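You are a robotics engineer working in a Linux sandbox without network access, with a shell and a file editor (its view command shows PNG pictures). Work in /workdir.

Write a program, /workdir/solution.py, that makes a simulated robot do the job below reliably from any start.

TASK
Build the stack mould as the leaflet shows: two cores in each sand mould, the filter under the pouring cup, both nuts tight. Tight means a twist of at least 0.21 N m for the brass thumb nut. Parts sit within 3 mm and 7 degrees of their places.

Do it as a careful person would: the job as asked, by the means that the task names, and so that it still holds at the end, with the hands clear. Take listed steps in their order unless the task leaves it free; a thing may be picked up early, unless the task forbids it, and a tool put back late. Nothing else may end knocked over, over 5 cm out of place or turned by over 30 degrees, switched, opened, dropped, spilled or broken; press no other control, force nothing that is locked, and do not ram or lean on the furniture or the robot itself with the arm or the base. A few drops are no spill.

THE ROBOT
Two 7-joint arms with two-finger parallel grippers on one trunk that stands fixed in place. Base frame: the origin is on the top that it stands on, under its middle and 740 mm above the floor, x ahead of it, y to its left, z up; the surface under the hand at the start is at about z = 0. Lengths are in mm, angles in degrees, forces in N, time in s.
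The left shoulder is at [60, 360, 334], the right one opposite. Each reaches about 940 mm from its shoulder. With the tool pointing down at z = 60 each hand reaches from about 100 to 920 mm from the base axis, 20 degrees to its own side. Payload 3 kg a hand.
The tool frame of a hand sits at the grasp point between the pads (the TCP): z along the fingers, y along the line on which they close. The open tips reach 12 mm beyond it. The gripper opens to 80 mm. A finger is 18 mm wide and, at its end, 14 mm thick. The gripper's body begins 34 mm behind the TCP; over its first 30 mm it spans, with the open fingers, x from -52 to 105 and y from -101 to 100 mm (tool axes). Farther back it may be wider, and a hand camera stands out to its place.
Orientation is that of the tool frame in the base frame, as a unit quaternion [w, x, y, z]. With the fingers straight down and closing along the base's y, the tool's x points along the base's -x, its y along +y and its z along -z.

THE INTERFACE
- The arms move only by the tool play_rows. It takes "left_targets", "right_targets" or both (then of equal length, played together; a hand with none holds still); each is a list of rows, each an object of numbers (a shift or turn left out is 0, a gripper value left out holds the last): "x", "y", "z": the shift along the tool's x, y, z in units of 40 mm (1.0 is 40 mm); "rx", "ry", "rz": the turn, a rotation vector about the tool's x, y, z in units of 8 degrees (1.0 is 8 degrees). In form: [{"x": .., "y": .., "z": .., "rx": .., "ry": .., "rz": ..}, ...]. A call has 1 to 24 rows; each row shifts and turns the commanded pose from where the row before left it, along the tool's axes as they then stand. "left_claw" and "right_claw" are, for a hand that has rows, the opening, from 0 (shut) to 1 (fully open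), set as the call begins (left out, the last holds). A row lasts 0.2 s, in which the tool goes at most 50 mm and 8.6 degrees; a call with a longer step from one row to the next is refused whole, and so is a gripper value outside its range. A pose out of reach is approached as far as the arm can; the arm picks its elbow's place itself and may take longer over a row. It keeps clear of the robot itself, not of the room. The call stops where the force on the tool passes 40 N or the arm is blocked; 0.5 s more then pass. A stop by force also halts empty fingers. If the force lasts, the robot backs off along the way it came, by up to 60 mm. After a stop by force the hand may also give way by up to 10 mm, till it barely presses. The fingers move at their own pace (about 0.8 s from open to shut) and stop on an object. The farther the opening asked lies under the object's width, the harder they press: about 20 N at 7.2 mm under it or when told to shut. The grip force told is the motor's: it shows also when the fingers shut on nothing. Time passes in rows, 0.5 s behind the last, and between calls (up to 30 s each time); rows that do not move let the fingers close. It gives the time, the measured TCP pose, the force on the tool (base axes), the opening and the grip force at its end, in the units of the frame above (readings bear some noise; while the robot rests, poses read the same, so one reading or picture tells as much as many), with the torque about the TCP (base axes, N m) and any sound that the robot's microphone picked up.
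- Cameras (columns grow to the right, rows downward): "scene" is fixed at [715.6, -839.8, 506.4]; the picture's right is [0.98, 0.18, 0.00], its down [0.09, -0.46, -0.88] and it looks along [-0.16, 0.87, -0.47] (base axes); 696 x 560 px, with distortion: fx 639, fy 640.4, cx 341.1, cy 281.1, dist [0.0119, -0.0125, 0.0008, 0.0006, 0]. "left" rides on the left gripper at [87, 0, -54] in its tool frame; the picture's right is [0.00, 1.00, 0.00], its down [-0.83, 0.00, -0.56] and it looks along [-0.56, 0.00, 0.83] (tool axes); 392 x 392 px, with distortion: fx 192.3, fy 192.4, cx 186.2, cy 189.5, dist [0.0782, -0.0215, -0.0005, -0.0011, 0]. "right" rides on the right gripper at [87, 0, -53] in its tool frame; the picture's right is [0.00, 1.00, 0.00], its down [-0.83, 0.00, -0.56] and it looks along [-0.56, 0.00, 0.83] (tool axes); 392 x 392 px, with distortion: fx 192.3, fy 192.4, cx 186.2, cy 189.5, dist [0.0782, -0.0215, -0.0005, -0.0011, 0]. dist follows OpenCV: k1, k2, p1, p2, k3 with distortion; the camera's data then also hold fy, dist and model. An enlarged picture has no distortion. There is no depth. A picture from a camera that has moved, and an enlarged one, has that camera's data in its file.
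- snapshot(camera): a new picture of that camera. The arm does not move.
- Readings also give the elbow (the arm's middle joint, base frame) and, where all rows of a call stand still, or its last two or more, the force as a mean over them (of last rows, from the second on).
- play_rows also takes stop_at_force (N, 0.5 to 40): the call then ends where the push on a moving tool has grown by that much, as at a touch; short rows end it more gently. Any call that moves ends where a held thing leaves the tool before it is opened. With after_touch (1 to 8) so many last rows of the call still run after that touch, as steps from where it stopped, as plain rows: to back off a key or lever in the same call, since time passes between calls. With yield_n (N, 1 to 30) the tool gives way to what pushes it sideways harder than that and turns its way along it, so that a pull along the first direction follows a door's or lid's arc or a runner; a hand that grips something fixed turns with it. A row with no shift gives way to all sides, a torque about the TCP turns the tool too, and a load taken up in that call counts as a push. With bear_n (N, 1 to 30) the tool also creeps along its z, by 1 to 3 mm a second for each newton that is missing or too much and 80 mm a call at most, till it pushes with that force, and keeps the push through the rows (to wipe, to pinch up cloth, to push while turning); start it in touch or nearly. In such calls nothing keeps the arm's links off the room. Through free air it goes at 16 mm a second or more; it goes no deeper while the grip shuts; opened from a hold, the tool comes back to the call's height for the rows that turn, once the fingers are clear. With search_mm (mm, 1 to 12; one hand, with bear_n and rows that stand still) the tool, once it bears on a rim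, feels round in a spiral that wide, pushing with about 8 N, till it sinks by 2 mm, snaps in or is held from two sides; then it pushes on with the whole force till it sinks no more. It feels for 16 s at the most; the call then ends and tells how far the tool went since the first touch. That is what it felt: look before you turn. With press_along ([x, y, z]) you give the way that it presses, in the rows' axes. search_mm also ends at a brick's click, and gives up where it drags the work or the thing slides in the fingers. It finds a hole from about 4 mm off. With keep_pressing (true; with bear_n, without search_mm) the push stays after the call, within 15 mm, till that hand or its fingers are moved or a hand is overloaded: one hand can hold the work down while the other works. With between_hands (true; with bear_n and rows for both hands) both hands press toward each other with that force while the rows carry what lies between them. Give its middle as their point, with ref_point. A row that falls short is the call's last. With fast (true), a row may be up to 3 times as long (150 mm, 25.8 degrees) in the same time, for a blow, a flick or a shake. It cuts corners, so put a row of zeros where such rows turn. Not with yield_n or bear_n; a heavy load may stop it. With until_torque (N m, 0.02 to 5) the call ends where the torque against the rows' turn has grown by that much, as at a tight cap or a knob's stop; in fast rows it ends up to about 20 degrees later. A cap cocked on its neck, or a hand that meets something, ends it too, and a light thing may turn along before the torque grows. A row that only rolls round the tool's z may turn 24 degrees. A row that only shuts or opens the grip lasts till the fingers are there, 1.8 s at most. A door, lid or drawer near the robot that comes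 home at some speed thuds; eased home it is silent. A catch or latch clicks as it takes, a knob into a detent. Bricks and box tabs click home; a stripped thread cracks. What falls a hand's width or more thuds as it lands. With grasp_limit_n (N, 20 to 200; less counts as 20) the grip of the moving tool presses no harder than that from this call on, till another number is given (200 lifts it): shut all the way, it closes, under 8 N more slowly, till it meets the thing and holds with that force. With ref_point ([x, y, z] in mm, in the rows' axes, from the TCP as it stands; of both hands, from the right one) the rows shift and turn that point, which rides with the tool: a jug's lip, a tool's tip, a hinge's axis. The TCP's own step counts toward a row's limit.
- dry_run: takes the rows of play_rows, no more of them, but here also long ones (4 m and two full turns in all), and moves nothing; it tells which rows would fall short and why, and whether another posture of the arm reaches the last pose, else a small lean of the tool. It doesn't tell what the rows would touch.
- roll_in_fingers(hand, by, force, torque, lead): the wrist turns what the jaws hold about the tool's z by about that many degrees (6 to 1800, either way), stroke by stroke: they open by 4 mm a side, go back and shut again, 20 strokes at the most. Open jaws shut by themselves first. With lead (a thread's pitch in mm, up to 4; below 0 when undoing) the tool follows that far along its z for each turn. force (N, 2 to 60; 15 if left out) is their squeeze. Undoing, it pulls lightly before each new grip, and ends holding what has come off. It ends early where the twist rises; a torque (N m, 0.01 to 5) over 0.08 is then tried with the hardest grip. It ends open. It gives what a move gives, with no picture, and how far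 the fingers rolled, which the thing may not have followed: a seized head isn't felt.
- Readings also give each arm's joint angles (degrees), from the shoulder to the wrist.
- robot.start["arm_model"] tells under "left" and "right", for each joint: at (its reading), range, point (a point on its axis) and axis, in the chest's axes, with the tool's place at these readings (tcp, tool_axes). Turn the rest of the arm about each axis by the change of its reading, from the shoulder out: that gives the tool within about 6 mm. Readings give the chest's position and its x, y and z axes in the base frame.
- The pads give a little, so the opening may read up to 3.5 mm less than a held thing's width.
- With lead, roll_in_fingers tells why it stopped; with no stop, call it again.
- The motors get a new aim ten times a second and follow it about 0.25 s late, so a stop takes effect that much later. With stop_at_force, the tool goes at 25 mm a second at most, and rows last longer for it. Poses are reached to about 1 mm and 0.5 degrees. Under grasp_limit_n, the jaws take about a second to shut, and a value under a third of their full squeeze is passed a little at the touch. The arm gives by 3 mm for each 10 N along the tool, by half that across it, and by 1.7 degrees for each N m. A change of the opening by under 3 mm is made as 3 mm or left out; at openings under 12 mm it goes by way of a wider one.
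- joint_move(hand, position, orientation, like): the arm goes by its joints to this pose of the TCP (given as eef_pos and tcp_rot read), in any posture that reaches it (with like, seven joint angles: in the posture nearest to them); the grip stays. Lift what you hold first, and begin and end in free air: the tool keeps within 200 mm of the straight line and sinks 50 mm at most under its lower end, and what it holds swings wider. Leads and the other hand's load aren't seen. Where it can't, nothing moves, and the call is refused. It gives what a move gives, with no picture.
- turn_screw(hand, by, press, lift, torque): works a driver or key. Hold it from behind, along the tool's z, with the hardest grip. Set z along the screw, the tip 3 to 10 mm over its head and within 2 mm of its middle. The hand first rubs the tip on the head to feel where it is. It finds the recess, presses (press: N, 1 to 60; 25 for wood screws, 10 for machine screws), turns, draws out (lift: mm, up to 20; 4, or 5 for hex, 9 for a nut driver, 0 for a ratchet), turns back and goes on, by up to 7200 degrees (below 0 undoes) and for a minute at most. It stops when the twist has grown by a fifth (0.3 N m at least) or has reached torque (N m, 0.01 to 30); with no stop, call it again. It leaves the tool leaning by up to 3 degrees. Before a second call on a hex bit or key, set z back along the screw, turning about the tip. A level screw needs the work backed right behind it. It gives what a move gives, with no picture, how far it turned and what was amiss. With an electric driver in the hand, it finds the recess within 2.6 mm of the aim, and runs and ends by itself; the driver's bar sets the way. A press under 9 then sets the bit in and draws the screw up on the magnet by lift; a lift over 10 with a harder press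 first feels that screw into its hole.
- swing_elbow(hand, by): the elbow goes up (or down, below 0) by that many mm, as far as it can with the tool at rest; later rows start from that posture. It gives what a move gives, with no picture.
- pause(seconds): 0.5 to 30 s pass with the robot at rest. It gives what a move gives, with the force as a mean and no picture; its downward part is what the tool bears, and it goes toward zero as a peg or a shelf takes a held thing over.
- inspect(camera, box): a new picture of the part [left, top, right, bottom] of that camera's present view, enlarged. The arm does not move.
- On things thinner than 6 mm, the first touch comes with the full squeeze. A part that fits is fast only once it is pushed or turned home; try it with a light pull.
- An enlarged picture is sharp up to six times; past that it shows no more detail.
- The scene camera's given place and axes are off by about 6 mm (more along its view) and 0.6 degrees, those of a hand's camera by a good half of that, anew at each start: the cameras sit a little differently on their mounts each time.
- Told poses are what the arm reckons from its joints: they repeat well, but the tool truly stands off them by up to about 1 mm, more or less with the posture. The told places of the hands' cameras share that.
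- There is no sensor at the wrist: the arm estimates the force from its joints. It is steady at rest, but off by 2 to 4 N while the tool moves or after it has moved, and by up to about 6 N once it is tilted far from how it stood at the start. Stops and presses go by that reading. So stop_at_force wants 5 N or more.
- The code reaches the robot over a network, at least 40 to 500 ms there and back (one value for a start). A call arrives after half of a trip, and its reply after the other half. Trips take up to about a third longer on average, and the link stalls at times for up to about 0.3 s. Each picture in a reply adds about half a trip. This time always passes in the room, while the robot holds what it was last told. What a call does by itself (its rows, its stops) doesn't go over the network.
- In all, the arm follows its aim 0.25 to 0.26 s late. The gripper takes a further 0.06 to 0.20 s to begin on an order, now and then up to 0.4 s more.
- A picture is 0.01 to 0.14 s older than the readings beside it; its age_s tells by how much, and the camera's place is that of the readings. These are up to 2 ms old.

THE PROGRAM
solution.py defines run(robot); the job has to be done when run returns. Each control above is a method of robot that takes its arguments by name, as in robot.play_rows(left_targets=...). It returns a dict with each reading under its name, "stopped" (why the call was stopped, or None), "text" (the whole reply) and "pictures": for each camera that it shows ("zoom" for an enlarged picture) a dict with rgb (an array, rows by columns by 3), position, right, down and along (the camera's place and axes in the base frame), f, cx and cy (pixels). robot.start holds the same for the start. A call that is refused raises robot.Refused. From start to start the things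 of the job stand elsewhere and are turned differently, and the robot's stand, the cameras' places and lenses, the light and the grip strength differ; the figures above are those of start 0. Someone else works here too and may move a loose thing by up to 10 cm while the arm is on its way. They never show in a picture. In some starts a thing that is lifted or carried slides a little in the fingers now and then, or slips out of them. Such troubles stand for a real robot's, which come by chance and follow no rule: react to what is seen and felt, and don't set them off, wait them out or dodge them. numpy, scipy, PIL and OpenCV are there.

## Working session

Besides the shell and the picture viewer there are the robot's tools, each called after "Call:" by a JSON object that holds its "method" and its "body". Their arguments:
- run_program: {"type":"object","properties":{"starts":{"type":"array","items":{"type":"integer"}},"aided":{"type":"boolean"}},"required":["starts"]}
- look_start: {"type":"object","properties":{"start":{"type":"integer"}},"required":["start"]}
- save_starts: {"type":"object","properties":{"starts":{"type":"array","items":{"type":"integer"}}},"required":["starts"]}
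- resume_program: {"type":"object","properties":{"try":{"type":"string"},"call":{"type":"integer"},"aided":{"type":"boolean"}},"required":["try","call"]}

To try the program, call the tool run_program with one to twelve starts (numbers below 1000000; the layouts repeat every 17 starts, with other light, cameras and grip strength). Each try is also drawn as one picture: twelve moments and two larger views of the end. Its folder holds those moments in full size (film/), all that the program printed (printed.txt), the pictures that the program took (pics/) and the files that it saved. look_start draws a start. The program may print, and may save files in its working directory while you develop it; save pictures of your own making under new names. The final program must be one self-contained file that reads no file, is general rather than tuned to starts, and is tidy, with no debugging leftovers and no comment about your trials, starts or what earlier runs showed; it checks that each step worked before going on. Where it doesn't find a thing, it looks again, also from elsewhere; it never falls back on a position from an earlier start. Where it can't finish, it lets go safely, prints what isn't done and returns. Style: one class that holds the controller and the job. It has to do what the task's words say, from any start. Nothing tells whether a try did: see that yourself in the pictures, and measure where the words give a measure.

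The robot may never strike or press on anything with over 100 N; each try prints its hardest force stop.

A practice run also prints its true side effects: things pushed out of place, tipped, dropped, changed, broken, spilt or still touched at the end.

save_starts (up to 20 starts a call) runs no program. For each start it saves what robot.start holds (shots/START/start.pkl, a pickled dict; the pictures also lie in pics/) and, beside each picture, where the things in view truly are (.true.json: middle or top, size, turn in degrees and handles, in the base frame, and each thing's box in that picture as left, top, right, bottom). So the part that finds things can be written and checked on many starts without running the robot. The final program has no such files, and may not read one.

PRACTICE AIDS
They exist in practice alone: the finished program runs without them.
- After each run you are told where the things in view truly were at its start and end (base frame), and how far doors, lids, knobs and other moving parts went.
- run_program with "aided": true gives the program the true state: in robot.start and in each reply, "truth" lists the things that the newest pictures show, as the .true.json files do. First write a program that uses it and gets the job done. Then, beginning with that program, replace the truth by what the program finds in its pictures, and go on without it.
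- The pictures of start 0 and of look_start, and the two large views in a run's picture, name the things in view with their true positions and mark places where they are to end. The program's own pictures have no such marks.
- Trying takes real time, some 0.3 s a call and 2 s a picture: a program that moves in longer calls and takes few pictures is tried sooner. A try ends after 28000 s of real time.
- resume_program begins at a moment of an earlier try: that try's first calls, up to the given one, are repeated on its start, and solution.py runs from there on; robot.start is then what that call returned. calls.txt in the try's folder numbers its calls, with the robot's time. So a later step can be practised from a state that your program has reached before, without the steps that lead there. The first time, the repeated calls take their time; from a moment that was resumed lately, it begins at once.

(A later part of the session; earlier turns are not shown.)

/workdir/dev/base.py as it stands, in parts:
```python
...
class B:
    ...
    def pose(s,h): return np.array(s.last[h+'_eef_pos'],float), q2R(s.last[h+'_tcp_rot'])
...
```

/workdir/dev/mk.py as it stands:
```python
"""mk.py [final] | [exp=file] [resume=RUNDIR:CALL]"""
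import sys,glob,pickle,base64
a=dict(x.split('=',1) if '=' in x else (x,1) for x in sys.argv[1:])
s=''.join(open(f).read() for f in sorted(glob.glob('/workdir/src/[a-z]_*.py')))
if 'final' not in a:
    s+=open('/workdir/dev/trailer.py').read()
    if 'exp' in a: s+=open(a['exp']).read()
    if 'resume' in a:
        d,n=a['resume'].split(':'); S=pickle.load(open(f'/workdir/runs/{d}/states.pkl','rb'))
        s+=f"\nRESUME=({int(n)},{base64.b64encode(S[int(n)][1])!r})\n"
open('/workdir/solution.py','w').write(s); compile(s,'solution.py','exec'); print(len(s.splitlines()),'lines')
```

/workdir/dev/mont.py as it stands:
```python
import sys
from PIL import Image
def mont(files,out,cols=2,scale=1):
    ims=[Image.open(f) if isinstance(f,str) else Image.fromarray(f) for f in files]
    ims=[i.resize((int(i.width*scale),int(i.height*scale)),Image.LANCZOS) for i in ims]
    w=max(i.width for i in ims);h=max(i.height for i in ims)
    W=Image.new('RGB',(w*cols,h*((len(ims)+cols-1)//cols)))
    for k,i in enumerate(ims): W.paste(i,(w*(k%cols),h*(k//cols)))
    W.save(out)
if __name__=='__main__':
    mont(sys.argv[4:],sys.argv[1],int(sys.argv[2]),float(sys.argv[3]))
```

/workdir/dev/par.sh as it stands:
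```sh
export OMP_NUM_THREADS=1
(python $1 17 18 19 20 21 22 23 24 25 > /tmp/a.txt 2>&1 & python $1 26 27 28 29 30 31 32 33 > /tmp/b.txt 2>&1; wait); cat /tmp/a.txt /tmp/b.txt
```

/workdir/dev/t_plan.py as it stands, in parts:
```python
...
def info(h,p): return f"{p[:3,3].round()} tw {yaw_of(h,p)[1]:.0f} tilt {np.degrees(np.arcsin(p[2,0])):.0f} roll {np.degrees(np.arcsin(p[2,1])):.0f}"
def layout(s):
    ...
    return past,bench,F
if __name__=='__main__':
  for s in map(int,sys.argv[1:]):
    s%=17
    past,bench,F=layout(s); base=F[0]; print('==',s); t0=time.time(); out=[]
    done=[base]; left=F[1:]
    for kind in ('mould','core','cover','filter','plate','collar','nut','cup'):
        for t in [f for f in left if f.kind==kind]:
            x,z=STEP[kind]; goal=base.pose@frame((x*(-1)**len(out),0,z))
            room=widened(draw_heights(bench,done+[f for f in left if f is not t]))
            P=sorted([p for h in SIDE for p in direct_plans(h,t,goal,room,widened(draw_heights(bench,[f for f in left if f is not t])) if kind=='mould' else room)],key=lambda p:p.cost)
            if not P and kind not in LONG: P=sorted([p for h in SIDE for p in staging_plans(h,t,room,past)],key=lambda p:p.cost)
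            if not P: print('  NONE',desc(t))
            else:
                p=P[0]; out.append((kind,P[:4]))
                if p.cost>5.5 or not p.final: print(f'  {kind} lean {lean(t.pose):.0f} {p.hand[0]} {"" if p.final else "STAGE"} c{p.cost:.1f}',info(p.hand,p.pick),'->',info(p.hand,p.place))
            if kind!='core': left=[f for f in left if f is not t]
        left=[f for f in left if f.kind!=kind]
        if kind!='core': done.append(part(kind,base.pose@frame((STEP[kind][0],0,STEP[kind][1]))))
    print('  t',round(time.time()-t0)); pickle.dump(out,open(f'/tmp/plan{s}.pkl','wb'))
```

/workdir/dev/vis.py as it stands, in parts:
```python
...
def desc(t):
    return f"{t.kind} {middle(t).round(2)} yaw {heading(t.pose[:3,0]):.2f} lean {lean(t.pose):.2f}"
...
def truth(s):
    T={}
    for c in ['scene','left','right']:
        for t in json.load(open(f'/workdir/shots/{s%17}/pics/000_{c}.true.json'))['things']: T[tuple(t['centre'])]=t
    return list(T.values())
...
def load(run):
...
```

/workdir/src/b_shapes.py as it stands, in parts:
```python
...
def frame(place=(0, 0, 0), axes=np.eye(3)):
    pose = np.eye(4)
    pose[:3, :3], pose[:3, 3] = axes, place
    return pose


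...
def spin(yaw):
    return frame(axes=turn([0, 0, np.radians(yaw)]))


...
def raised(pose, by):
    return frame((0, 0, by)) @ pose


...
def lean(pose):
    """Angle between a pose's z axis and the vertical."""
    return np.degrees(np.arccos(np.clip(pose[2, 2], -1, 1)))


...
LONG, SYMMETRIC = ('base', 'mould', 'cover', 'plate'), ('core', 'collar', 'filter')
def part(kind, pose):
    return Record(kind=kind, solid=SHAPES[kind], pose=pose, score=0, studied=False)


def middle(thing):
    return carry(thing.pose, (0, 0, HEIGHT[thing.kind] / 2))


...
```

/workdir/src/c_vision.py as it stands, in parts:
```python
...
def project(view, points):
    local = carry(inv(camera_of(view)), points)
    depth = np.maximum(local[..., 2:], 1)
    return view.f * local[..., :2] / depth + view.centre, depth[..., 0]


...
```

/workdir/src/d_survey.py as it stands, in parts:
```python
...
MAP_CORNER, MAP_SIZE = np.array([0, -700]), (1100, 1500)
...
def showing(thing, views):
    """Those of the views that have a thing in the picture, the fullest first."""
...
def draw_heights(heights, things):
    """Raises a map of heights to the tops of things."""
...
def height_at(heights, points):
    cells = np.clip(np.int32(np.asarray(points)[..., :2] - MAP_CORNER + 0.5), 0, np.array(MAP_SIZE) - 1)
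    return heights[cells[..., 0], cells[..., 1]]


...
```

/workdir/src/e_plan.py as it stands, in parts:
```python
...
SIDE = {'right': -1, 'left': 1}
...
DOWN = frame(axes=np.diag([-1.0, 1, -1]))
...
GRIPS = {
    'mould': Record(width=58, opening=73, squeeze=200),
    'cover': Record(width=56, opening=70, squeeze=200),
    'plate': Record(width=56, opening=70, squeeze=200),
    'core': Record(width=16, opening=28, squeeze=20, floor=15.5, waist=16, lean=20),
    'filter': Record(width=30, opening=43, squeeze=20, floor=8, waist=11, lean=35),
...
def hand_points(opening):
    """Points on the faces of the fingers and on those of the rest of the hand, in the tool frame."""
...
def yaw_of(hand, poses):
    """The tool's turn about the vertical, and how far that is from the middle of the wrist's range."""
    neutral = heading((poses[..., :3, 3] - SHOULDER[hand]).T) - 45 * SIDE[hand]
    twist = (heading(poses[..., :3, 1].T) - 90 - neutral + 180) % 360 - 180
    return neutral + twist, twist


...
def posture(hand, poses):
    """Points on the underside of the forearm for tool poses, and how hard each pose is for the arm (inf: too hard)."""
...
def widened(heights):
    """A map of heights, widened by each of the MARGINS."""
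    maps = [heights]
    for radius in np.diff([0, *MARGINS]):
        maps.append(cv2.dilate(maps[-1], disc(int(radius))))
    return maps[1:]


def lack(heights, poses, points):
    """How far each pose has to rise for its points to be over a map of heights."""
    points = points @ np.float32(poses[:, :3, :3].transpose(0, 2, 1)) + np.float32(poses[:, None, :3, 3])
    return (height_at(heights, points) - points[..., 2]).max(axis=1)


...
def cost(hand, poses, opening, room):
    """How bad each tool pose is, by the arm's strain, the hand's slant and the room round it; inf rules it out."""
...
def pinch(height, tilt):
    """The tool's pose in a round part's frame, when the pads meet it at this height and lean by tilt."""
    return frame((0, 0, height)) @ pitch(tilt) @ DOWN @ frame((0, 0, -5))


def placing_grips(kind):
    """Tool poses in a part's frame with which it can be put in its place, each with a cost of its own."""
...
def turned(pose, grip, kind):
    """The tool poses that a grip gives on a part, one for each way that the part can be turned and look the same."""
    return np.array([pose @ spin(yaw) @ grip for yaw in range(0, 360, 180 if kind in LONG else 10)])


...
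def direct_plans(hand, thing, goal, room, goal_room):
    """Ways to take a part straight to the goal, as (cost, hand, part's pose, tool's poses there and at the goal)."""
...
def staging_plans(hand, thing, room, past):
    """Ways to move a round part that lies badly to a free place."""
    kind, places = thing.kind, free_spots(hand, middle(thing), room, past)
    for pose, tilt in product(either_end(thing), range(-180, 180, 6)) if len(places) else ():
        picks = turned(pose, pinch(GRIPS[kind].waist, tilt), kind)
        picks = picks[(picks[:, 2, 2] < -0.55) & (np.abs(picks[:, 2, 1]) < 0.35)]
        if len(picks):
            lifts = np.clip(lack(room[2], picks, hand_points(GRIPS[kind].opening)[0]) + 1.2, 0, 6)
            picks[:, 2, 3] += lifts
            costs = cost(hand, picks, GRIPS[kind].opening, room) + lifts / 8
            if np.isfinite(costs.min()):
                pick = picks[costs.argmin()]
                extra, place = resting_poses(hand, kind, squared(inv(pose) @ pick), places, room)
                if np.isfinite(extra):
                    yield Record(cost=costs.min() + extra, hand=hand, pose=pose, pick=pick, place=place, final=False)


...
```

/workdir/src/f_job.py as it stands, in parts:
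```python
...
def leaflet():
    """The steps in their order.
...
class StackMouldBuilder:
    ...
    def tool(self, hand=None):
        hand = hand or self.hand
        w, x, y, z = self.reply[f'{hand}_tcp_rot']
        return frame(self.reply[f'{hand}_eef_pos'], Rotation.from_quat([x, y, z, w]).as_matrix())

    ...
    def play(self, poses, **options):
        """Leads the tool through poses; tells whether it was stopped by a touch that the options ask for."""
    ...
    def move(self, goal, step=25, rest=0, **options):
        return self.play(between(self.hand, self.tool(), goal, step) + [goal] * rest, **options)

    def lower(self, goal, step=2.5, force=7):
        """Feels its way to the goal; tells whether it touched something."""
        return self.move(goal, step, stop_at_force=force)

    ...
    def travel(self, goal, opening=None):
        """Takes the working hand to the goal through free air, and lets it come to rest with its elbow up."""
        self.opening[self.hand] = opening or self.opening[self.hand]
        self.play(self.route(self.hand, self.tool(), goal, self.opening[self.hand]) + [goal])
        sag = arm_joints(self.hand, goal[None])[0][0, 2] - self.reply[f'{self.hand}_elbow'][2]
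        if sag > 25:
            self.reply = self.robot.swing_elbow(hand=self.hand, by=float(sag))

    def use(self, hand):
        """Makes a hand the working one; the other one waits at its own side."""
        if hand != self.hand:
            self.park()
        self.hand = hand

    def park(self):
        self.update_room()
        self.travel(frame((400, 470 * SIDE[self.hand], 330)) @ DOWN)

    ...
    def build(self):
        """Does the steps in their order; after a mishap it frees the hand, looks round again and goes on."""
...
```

```bash
cd /workdir; python - <<'EOF'
p='dev/t_plan.py'; s=open(p).read()
s=s[:s.index("if __name__")]+'''if __name__=='__main__':
  for s in map(int,sys.argv[1:]):
    s%=17
    past,bench,F=layout(s); base=F[0]; print('==',s); t0=time.time()
    done=[base]; left=F[1:]
    for n,step in enumerate(leaflet()):
      goal=base.pose@frame((step.x,0,step.z))
      for k in range(3):
        things=sorted((t for t in left if t.kind==step.kind),key=lambda t:norm(middle(t)-goal[:3,3])); P=[]
        for staging in (0,1):
            for t in things:
                room=widened(draw_heights(bench,done+[f for f in left if f is not t]))
                if not staging: P=[p for h in SIDE for p in direct_plans(h,t,goal,room,widened(draw_heights(bench,left)) if t.kind=='mould' else room)]
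                elif t.kind not in LONG: P=[p for h in SIDE for p in staging_plans(h,t,room,past)]
                if P: break
            if P: break
        if not P:
            print(' ',n+1,'NONE',step.kind,[desc(t) for t in things]); left=[f for f in left if not things or f is not things[0]]; break
        p=min(P,key=lambda p:p.cost)
        if p.cost>6.5 or not p.final: print(f'  {n+1} {t.kind} lean {lean(t.pose):.0f} {p.hand[0]} {"" if p.final else "STAGE"} c{p.cost:.1f}',info(p.hand,p.pick),'->',info(p.hand,p.place))
        if p.final: left=[f for f in left if f is not t]; break
        t.pose=p.place@inv(p.pick)@p.pose
        if lean(t.pose)<60: t.pose=frame((*middle(t)[:2],height_at(bench,middle(t))))
      done.append(part(step.kind,goal))
'''
open(p,'w').write(s)
EOF
time sh dev/par.sh dev/t_plan.py
```

```text
== 0
  10 NONE mould ['mould [464.95 232.15  24.71] yaw 0.03 lean 0.20']
  12 core lean 90 r STAGE c6.4 [ 709. -166.   16.] tw 120 tilt -24 roll 0 -> [ 643. -338.   31.] tw -17 tilt 52 roll 0
  17 collar lean 40 l STAGE c6.9 [585. 462.  23.] tw -67 tilt 32 roll 9 -> [441. 380.  32.] tw 12 tilt 44 roll 0
== 1
  11 core lean 90 r STAGE c7.3 [ 215. -273.   16.] tw -30 tilt 36 roll 0 -> [ 361. -221.   33.] tw 50 tilt -34 roll -0
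  12 NONE core []
  19 nut lean 0 l STAGE c2.4 [864. 235.  26.] tw -96 tilt 24 roll 0 -> [641. 338.  26.] tw -13 tilt 24 roll 0
== 2
  9 core lean 90 r STAGE c8.0 [698. -58.  19.] tw 107 tilt -24 roll 0 -> [ 645. -263.   32.] tw -84 tilt 52 roll -0
  11 core lean 90 r STAGE c6.5 [ 707. -114.   16.] tw 116 tilt -24 roll 0 -> [640. -97.  31.] tw 21 tilt 52 roll 0
  12 core lean 90 r STAGE c6.1 [ 704. -243.   16.] tw 124 tilt -24 roll 0 -> [ 602. -303.   31.] tw -111 tilt 52 roll 0
== 3
== 4
  12 core lean 90 r STAGE c7.3 [ 700. -206.   19.] tw 119 tilt -24 roll 0 -> [ 645. -223.   32.] tw -88 tilt 52 roll 0
  19 nut lean 37 l STAGE c5.1 [638. 511.  27.] tw -54 tilt 29 roll -2 -> [521. 459.  32.] tw -27 tilt 46 roll 0
== 5
  12 core lean 90 r STAGE c5.6 [ 414. -313.   16.] tw 75 tilt -24 roll 0 -> [ 403. -222.   31.] tw -97 tilt 52 roll -0
  17 collar lean 51 l STAGE c6.3 [812. 334.  23.] tw -82 tilt 33 roll 0 -> [675. 343.  27.] tw 17 tilt -18 roll -0
  19 nut lean 0 l STAGE c2.0 [858. 226.  26.] tw 75 tilt -18 roll 0 -> [679. 341.  26.] tw 17 tilt -18 roll 0
== 6
  12 core lean 90 r STAGE c6.1 [662. -81.  16.] tw 19 tilt 42 roll -0 -> [ 638. -303.   32.] tw 9 tilt -34 roll -0
== 7
== 8
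  12 core lean 90 r STAGE c6.2 [ 708. -280.   15.] tw -52 tilt -18 roll 0 -> [ 600. -301.   31.] tw -111 tilt 52 roll 0
  19 nut lean 40 l STAGE c6.6 [648. 510.  23.] tw -46 tilt 32 roll -8 -> [479. 340.  32.] tw -12 tilt 44 roll 0
== 9
  11 core lean 90 r STAGE c5.5 [ 402. -316.   16.] tw 95 tilt -24 roll 0 -> [403. -98.  31.] tw -52 tilt 52 roll -0
  12 core lean 90 r STAGE c7.3 [ 179. -249.   16.] tw -42 tilt 42 roll -0 -> [ 442. -143.   32.] tw 45 tilt -34 roll -0
  17 NONE collar ['collar [790.33 363.83   6.  ] yaw 0.00 lean 0.00']
  19 nut lean 0 l STAGE c3.1 [888. 214.  26.] tw -105 tilt 30 roll -0 -> [640. 260.  27.] tw -5 tilt 22 roll 0
== 10
  1 mould lean 1 r  c8.2 [ 473. -191.   36.] tw 113 tilt -0 roll -11 -> [435.  86.  43.] tw -4 tilt -0 roll -10
  10 NONE mould ['mould [464.95 281.26  23.31] yaw -0.07 lean 0.82']
  12 core lean 90 r STAGE c6.2 [ 708. -255.   15.] tw -55 tilt -18 roll 0 -> [ 600. -301.   31.] tw -111 tilt 52 roll 0
  19 nut lean 0 l STAGE c2.4 [661. 499.  26.] tw -28 tilt 30 roll -0 -> [600. 260.  27.] tw -4 tilt 22 roll 0
== 11
  5 core lean 0 r  c6.9 [ 508. -200.   39.] tw -22 tilt 14 roll 0 -> [535. 202.  88.] tw 41 tilt 14 roll -0
  12 core lean 90 r STAGE c7.0 [627.  17.  15.] tw 13 tilt -18 roll 0 -> [ 641. -100.   31.] tw -99 tilt 52 roll 0
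  19 nut lean 0 l STAGE c2.4 [644. 547.  26.] tw -23 tilt 30 roll -0 -> [520. 460.  27.] tw 3 tilt 22 roll -0
== 12
== 13
  12 core lean 90 r STAGE c5.8 [ 572. -139.   18.] tw 67 tilt -30 roll 0 -> [ 527. -104.   31.] tw -104 tilt 52 roll -0
  14 NONE filter []
  19 NONE nut ['nut [938.94 275.67  17.29] yaw -0.00 lean 0.00']
== 14
  12 core lean 90 r STAGE c7.4 [ 154. -211.   18.] tw -58 tilt 42 roll -0 -> [ 442. -144.   33.] tw 46 tilt -34 roll -0
  17 collar lean 50 l STAGE c6.3 [815. 281.  35.] tw 123 tilt 1 roll -12 -> [678. 139.  30.] tw 65 tilt -28 roll -0
  19 nut lean 2 l STAGE c2.1 [861. 256.  30.] tw 84 tilt -13 roll -2 -> [679. 141.  26.] tw 4 tilt -12 roll 0
== 15
  4 mould lean 0 r  c6.7 [ 420. -184.   36.] tw -65 tilt -0 roll 10 -> [526.  45.  71.] tw -74 tilt -0 roll 10
  12 core lean 90 r STAGE c6.0 [700. -80.  15.] tw -71 tilt -18 roll 0 -> [ 641. -300.   31.] tw -81 tilt 52 roll -0
  17 collar lean 44 l STAGE c6.7 [472. 511.  24.] tw -77 tilt 29 roll 7 -> [561. 459.  32.] tw -26 tilt 44 roll -0
== 16
  11 core lean 90 r STAGE c7.0 [ 584. -349.   19.] tw 46 tilt -24 roll 0 -> [ 645. -303.   32.] tw -81 tilt 52 roll 0
  12 core lean 90 r STAGE c5.6 [ 627. -369.   16.] tw 60 tilt -24 roll 0 -> [ 602. -303.   31.] tw -111 tilt 52 roll -0
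real	2m10.558s
user	4m10.850s
sys	0m3.068s
```

```bash
cd /workdir; cat > /tmp/a.py <<'EOF'
exec(open('/workdir/dev/t_plan.py').read().split("if __name__")[0])
ims=[]
for s,xy in ((0,(465,232)),(10,(465,281)),(9,(790,364)),(13,(939,276))):
    past,bench,F=layout(s)
    t=min(F,key=lambda f:norm(middle(f)[:2]-xy)); print(s,desc(t))
    for f in F:
        if f is not t and norm(middle(f)[:2]-xy)<170: print('    ',desc(f))
    H=draw_heights(bench,[f for f in F if f is not t]); room=widened(H)
    if t.kind=='mould':
        for grip,_ in placing_grips('mould'):
            P=turned(t.pose,grip,'mould'); fi,bo=hand_points(73)
            print(posture('left',P)[1].round(1),[ (lack(room[l],P,fi).round(1),lack(room[l],P,bo).round(1)) for l in (0,1)])
    c=np.int32(np.array(xy)-MAP_CORNER); W=np.pad(draw_heights(bench,F),200)[c[0]:c[0]+400,c[1]:c[1]+400]
    ims.append(cv2.applyColorMap(np.uint8(np.clip(W*3,0,255)),cv2.COLORMAP_TURBO)[::-1,::-1])
cv2.imwrite('/tmp/m.png',np.vstack([np.hstack(ims[:2]),np.hstack(ims[2:])]))
EOF
python /tmp/a.py
```

```text
0 mould [464.95 232.15  24.71] yaw 0.03 lean 0.20
     cover [465.02 319.91  22.64] yaw 0.07 lean 0.93
     filter [601.9  177.98  17.25] yaw 4.24 lean 36.51
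     nut [590.58 280.02  18.84] yaw -0.73 lean 2.30
[0.1 1. ] [(array([-6.8,  0.5], dtype=float32), array([119.9, -17.2], dtype=float32)), (array([-6.8,  0.5], dtype=float32), array([120. , -17.2], dtype=float32))]
[0.1 0.5] [(array([ 0.5, -6.8], dtype=float32), array([-17.2, 140.6], dtype=float32)), (array([ 0.5, -6.8], dtype=float32), array([-17.2, 140.6], dtype=float32))]
10 mould [464.95 281.26  23.31] yaw -0.07 lean 0.82
     cover [465.08 369.77  22.19] yaw -0.07 lean 0.75
     filter [595.44 268.8   18.89] yaw -0.00 lean 0.00
[0.1 1.2] [(array([-5.9,  2.2], dtype=float32), array([140.9, -15. ], dtype=float32)), (array([-5.9,  2.2], dtype=float32), array([140.9, -15. ], dtype=float32))]
[0.1 0.6] [(array([ 2.2, -5.9], dtype=float32), array([-15. , -36.1], dtype=float32)), (array([ 2.2, -5.9], dtype=float32), array([-15. , 120.1], dtype=float32))]
9 collar [790.33 363.83   6.  ] yaw 0.00 lean 0.00
     cover [661.35 286.11  23.19] yaw 135.07 lean 0.38
     plate [723.92 348.4   25.  ] yaw 135.13 lean 0.33
     collar [787.9  232.08  16.  ] yaw 0.00 lean 0.00
13 nut [938.94 275.67  17.29] yaw -0.00 lean 0.00
     collar [901.3  317.43  16.  ] yaw -0.00 lean 0.00
     nut [803.57 229.01  20.61] yaw -1.65 lean 5.26
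     cup [848.65 175.96  36.23] yaw 0.00 lean 0.00
```

View /tmp/m.png

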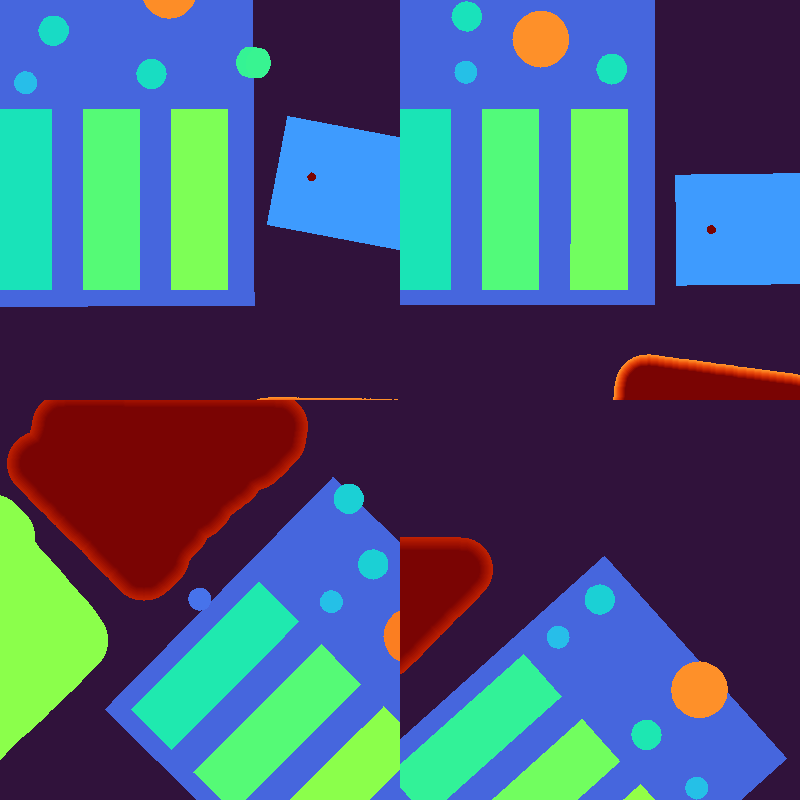

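```bash
cd /workdir; cat > /tmp/a.py <<'EOF'
exec(open('/workdir/dev/t_plan.py').read().split("if __name__")[0])
for s,xy in ((0,(465,232)),(10,(465,281))):
    past,bench,F=layout(s)
    t=min(F,key=lambda f:norm(middle(f)[:2]-xy))
    room=widened(draw_heights(bench,[f for f in F if f is not t]))
    for op in (73,70,68,66):
        print(s,op,[cost('left',turned(t.pose,grip,'mould'),op,room).round(1) for grip,_ in placing_grips('mould')])
for s,xy in ((9,(790,364)),(13,(939,276))):
    past,bench,F=layout(s)
    t=min(F,key=lambda f:norm(middle(f)[:2]-xy)); print(s,desc(t),[x for x in truth(s) if norm(np.array(x['centre'][:2])-xy)<25])
    room=widened(draw_heights(bench,[f for f in F if f.kind in('cup','base')]))
    kind=t.kind; op=GRIPS[kind].opening; fi,bo=hand_points(op)
    for tilt in range(-60,61,10):
        P=turned(t.pose,pinch(GRIPS[kind].waist,tilt),kind)
        lifts=np.clip(lack(room[2],P,fi)+1.2,0,6); P[:,2,3]+=lifts
        st=posture('left',P)[1]; fa=posture('left',P)[0]
        a,b,c=lack(room[0],P,fi)+.5,lack(room[1],P,bo)+3,(height_at(room[3],fa)-fa[...,2]).max(axis=1)+3
        bad=np.maximum(np.maximum(a,b),c)+100*~np.isfinite(st); k=np.argmin(bad)
        print(tilt,info('left',P[k]),'strain',st[k].round(1),'fingers',a[k].round(1),'body',b[k].round(1),'arm',c[k].round(1),'n reach',np.isfinite(st).sum(), cost('left',P,op,room).min().round(1))
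EOF
python /tmp/a.py
```

```text
0 73 [array([inf, inf]), array([inf, inf])]
0 70 [array([inf, 5.8]), array([4.9, inf])]
0 68 [array([inf, 5.8]), array([4.9, inf])]
0 66 [array([inf, 4.2]), array([3.3, inf])]
10 73 [array([inf, inf]), array([inf, inf])]
10 70 [array([inf, 6.2]), array([ 5., inf])]
10 68 [array([inf, 4.6]), array([3.4, inf])]
10 66 [array([inf, 4.6]), array([3.4, inf])]
9 collar [790.33 363.83   6.  ] yaw 0.00 lean 0.00 []
-60 [786. 364.  16.] tw 45 tilt -60 roll -0 strain 0.8 fingers 63.1 body 64.3 arm -90.5 n reach 10 inf
-50 [786. 364.  17.] tw 45 tilt -50 roll -0 strain 0.8 fingers 64.7 body 45.2 arm -116.0 n reach 11 inf
-40 [787. 363.  18.] tw 55 tilt -40 roll -0 strain 0.3 fingers 7.7 body 26.0 arm -79.0 n reach 17 inf
-30 [788. 362.  18.] tw 85 tilt -30 roll -0 strain 0.5 fingers 4.2 body 6.0 arm -114.3 n reach 20 inf
-20 [789. 363.  19.] tw 95 tilt -20 roll -0 strain 0.4 fingers 3.0 body 3.5 arm -131.2 n reach 24 inf
-10 [790. 363.  19.] tw 95 tilt -10 roll -0 strain 0.3 fingers 5.0 body 16.2 arm -143.5 n reach 29 inf
0 [790. 364.  19.] tw 95 tilt -0 roll -0 strain 0.2 fingers 3.5 body 30.2 arm -145.2 n reach 30 inf
10 [790. 364.  19.] tw -115 tilt 10 roll 0 strain 0.5 fingers 5.0 body 26.6 arm -137.8 n reach 30 inf
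20 [789. 363.  19.] tw -115 tilt 20 roll 0 strain 0.5 fingers 6.2 body 9.3 arm -116.4 n reach 22 inf
30 [789. 362.  18.] tw -85 tilt 30 roll 0 strain 0.1 fingers 1.3 body -7.7 arm -121.4 n reach 17 inf
40 [788. 362.  18.] tw -95 tilt 40 roll 0 strain 0.2 fingers 2.5 body -7.4 arm -107.7 n reach 14 inf
50 [787. 361.  17.] tw -95 tilt 50 roll 0 strain 0.2 fingers 1.5 body 5.4 arm -94.2 n reach 15 inf
60 [786. 362.  16.] tw -115 tilt 60 roll 0 strain 0.5 fingers 7.8 body 18.0 arm -80.1 n reach 13 inf
13 nut [938.94 275.67  17.29] yaw -0.00 lean 0.00 []
-60 [935. 276.  25.] tw 51 tilt -60 roll -0 strain 2.0 fingers -0.7 body 55.8 arm 1.5 n reach 8 inf
-50 [935. 276.  26.] tw 51 tilt -50 roll -0 strain 1.2 fingers -0.7 body 36.6 arm -24.3 n reach 6 inf
-40 [936. 276.  26.] tw 51 tilt -40 roll -0 strain 1.5 fingers -0.7 body 17.7 arm -58.4 n reach 4 inf
-30 [936. 275.  26.] tw 61 tilt -30 roll -0 strain inf fingers -0.7 body -1.8 arm -93.6 n reach 0 inf
-20 [937. 276.  26.] tw 50 tilt -20 roll -0 strain inf fingers -0.8 body -21.3 arm -119.3 n reach 0 inf
-10 [938. 276.  26.] tw 50 tilt -10 roll -0 strain inf fingers -2.0 body -41.1 arm -143.6 n reach 0 inf
0 [939. 276.  26.] tw 50 tilt 0 roll -0 strain inf fingers -3.5 body -47.0 arm -162.0 n reach 0 inf
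10 [940. 276.  26.] tw 50 tilt 10 roll -0 strain inf fingers -2.0 body -42.8 arm -167.1 n reach 0 inf
20 [941. 276.  26.] tw 50 tilt 20 roll -0 strain inf fingers -0.8 body -37.5 arm -165.6 n reach 0 inf
30 [941. 276.  26.] tw 50 tilt 30 roll -0 strain inf fingers -0.7 body -32.0 arm -161.1 n reach 0 inf
40 [936. 275.  26.] tw -119 tilt 40 roll 0 strain 2.3 fingers -0.7 body 0.4 arm -65.3 n reach 3 inf
50 [935. 274.  26.] tw -109 tilt 50 roll 0 strain 1.9 fingers -0.7 body 9.5 arm -57.4 n reach 3 inf
60 [935. 274.  25.] tw -109 tilt 60 roll 0 strain 1.7 fingers -0.7 body 25.6 arm -51.6 n reach 4 inf
```

```bash
cd /workdir; sed -i "s/'mould': Record(width=58, opening=73/'mould': Record(width=58, opening=68/; s/range(0, 360, 180 if kind in LONG else 10)/range(0, 360, 180 if kind in LONG else 6)/; s/range(-180, 180, 6)) if len/range(-180, 180, 4)) if len/" src/e_plan.py; export OMP_NUM_THREADS=1; (python dev/t_plan.py 9 0 > /tmp/a.txt & python dev/t_plan.py 13 10 > /tmp/b.txt; wait); cat /tmp/a.txt /tmp/b.txt; cat > /tmp/a.py <<'EOF'
exec(open('/workdir/dev/vis.py').read())
S,past,bench,F=pickle.load(open('/tmp/sv9.pkl','rb'))
t=part('collar',frame((790,364,0))); ims=[]
for views in S:
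    for v in showing(t,views)[:1]:
        p=project(v,middle(t))[0]; ims.append(cv2.resize(cv2.getRectSubPix(np.uint8(v.image),(130,130),tuple(map(float,p))),None,fx=3,fy=3,interpolation=cv2.INTER_CUBIC))
cv2.imwrite('/tmp/m.png',np.hstack(ims)[...,::-1])
EOF
python /tmp/a.py
```

```text
== 9
  11 core lean 90 r STAGE c5.4 [ 402. -316.   16.] tw 95 tilt -26 roll 0 -> [405. -97.  30.] tw -52 tilt 56 roll -0
  12 core lean 90 r STAGE c6.8 [ 179. -249.   16.] tw -42 tilt 38 roll -0 -> [ 441. -141.   33.] tw 45 tilt -32 roll -0
  17 collar lean 0 l STAGE c6.8 [788. 362.  18.] tw -87 tilt 36 roll 0 -> [640. 300.  30.] tw -9 tilt 28 roll -0
  19 nut lean 0 l STAGE c3.0 [888. 214.  26.] tw -107 tilt 28 roll -0 -> [640. 260.  27.] tw -5 tilt 20 roll 0
== 0
  1 mould lean 0 l  c6.8 [457. 233.  37.] tw 63 tilt -0 roll -10 -> [476.  54.  43.] tw -19 tilt -0 roll -10
  12 core lean 90 r STAGE c6.0 [ 709. -166.   16.] tw 120 tilt -22 roll 0 -> [ 643. -302.   31.] tw -81 tilt 54 roll 0
  17 collar lean 40 l STAGE c6.6 [586. 462.  23.] tw -55 tilt 28 roll -2 -> [443. 378.  30.] tw 12 tilt 48 roll 0
== 13
  12 core lean 90 r STAGE c5.8 [ 572. -139.   18.] tw 67 tilt -30 roll 0 -> [ 527. -104.   31.] tw -104 tilt 52 roll -0
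  14 NONE filter []
  19 nut lean 0 l STAGE c8.7 [936. 275.  26.] tw -117 tilt 40 roll 0 -> [640. 339.  28.] tw -13 tilt 32 roll -0
== 10
  4 mould lean 1 r  c7.2 [ 457. -104.   39.] tw -78 tilt 0 roll 9 -> [437.  86.  71.] tw -4 tilt -0 roll 10
  12 core lean 90 r STAGE c6.0 [ 720. -255.   16.] tw 125 tilt -22 roll 0 -> [ 643. -262.   31.] tw -85 tilt 54 roll 0
  19 nut lean 0 l STAGE c2.2 [661. 499.  26.] tw -16 tilt 28 roll -0 -> [600. 260.  27.] tw -5 tilt 20 roll 0
```

View /tmp/m.png

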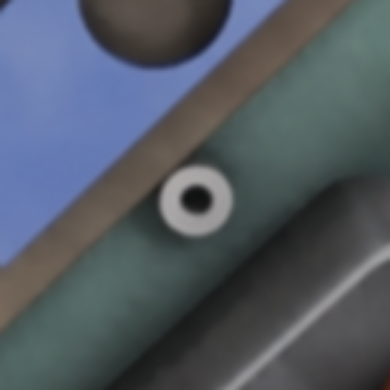

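```bash
cd /workdir; cat > dev/x5.py <<'EOF'
def experiment(s):
    s.build()
    if s.steps: return
    s.use('left'); h='left'
    for nut in [t for t in s.stack if t.kind=='nut']:
        g=frame(nut.pose[:3,3]+(0,0,15.5)); g=g@spin(yaw_of(h,g@DOWN)[0]-yaw_of(h,g@DOWN)[1]+20)@DOWN
        s.travel(raised(g,40),42); s.lower(g,3)
        s.reply=s.robot.play_rows(left_targets=[{}]*3,left_claw=0,grasp_limit_n=200)
        out=[]
        for k in range(12):
            s.reply=s.robot.play_rows(left_targets=[{'rz':0.125*(k>0)},{},{}])
            out.append((round(float(yaw_of(h,s.tool())[0]),1),s.reply['left_moment'][2]))
            if abs(out[-1][1]-out[0][1])>0.5: break
        print('TWIST',out,s.reply['left_gripper_force'],s.reply.get('sound'))
        s.aim[h]=s.tool(); s.play([s.tool()]*3); s.move(raised(s.tool(),40))
    s.park()
EOF
python dev/mk.py exp=dev/x5.py
```

```text
1513 lines
```

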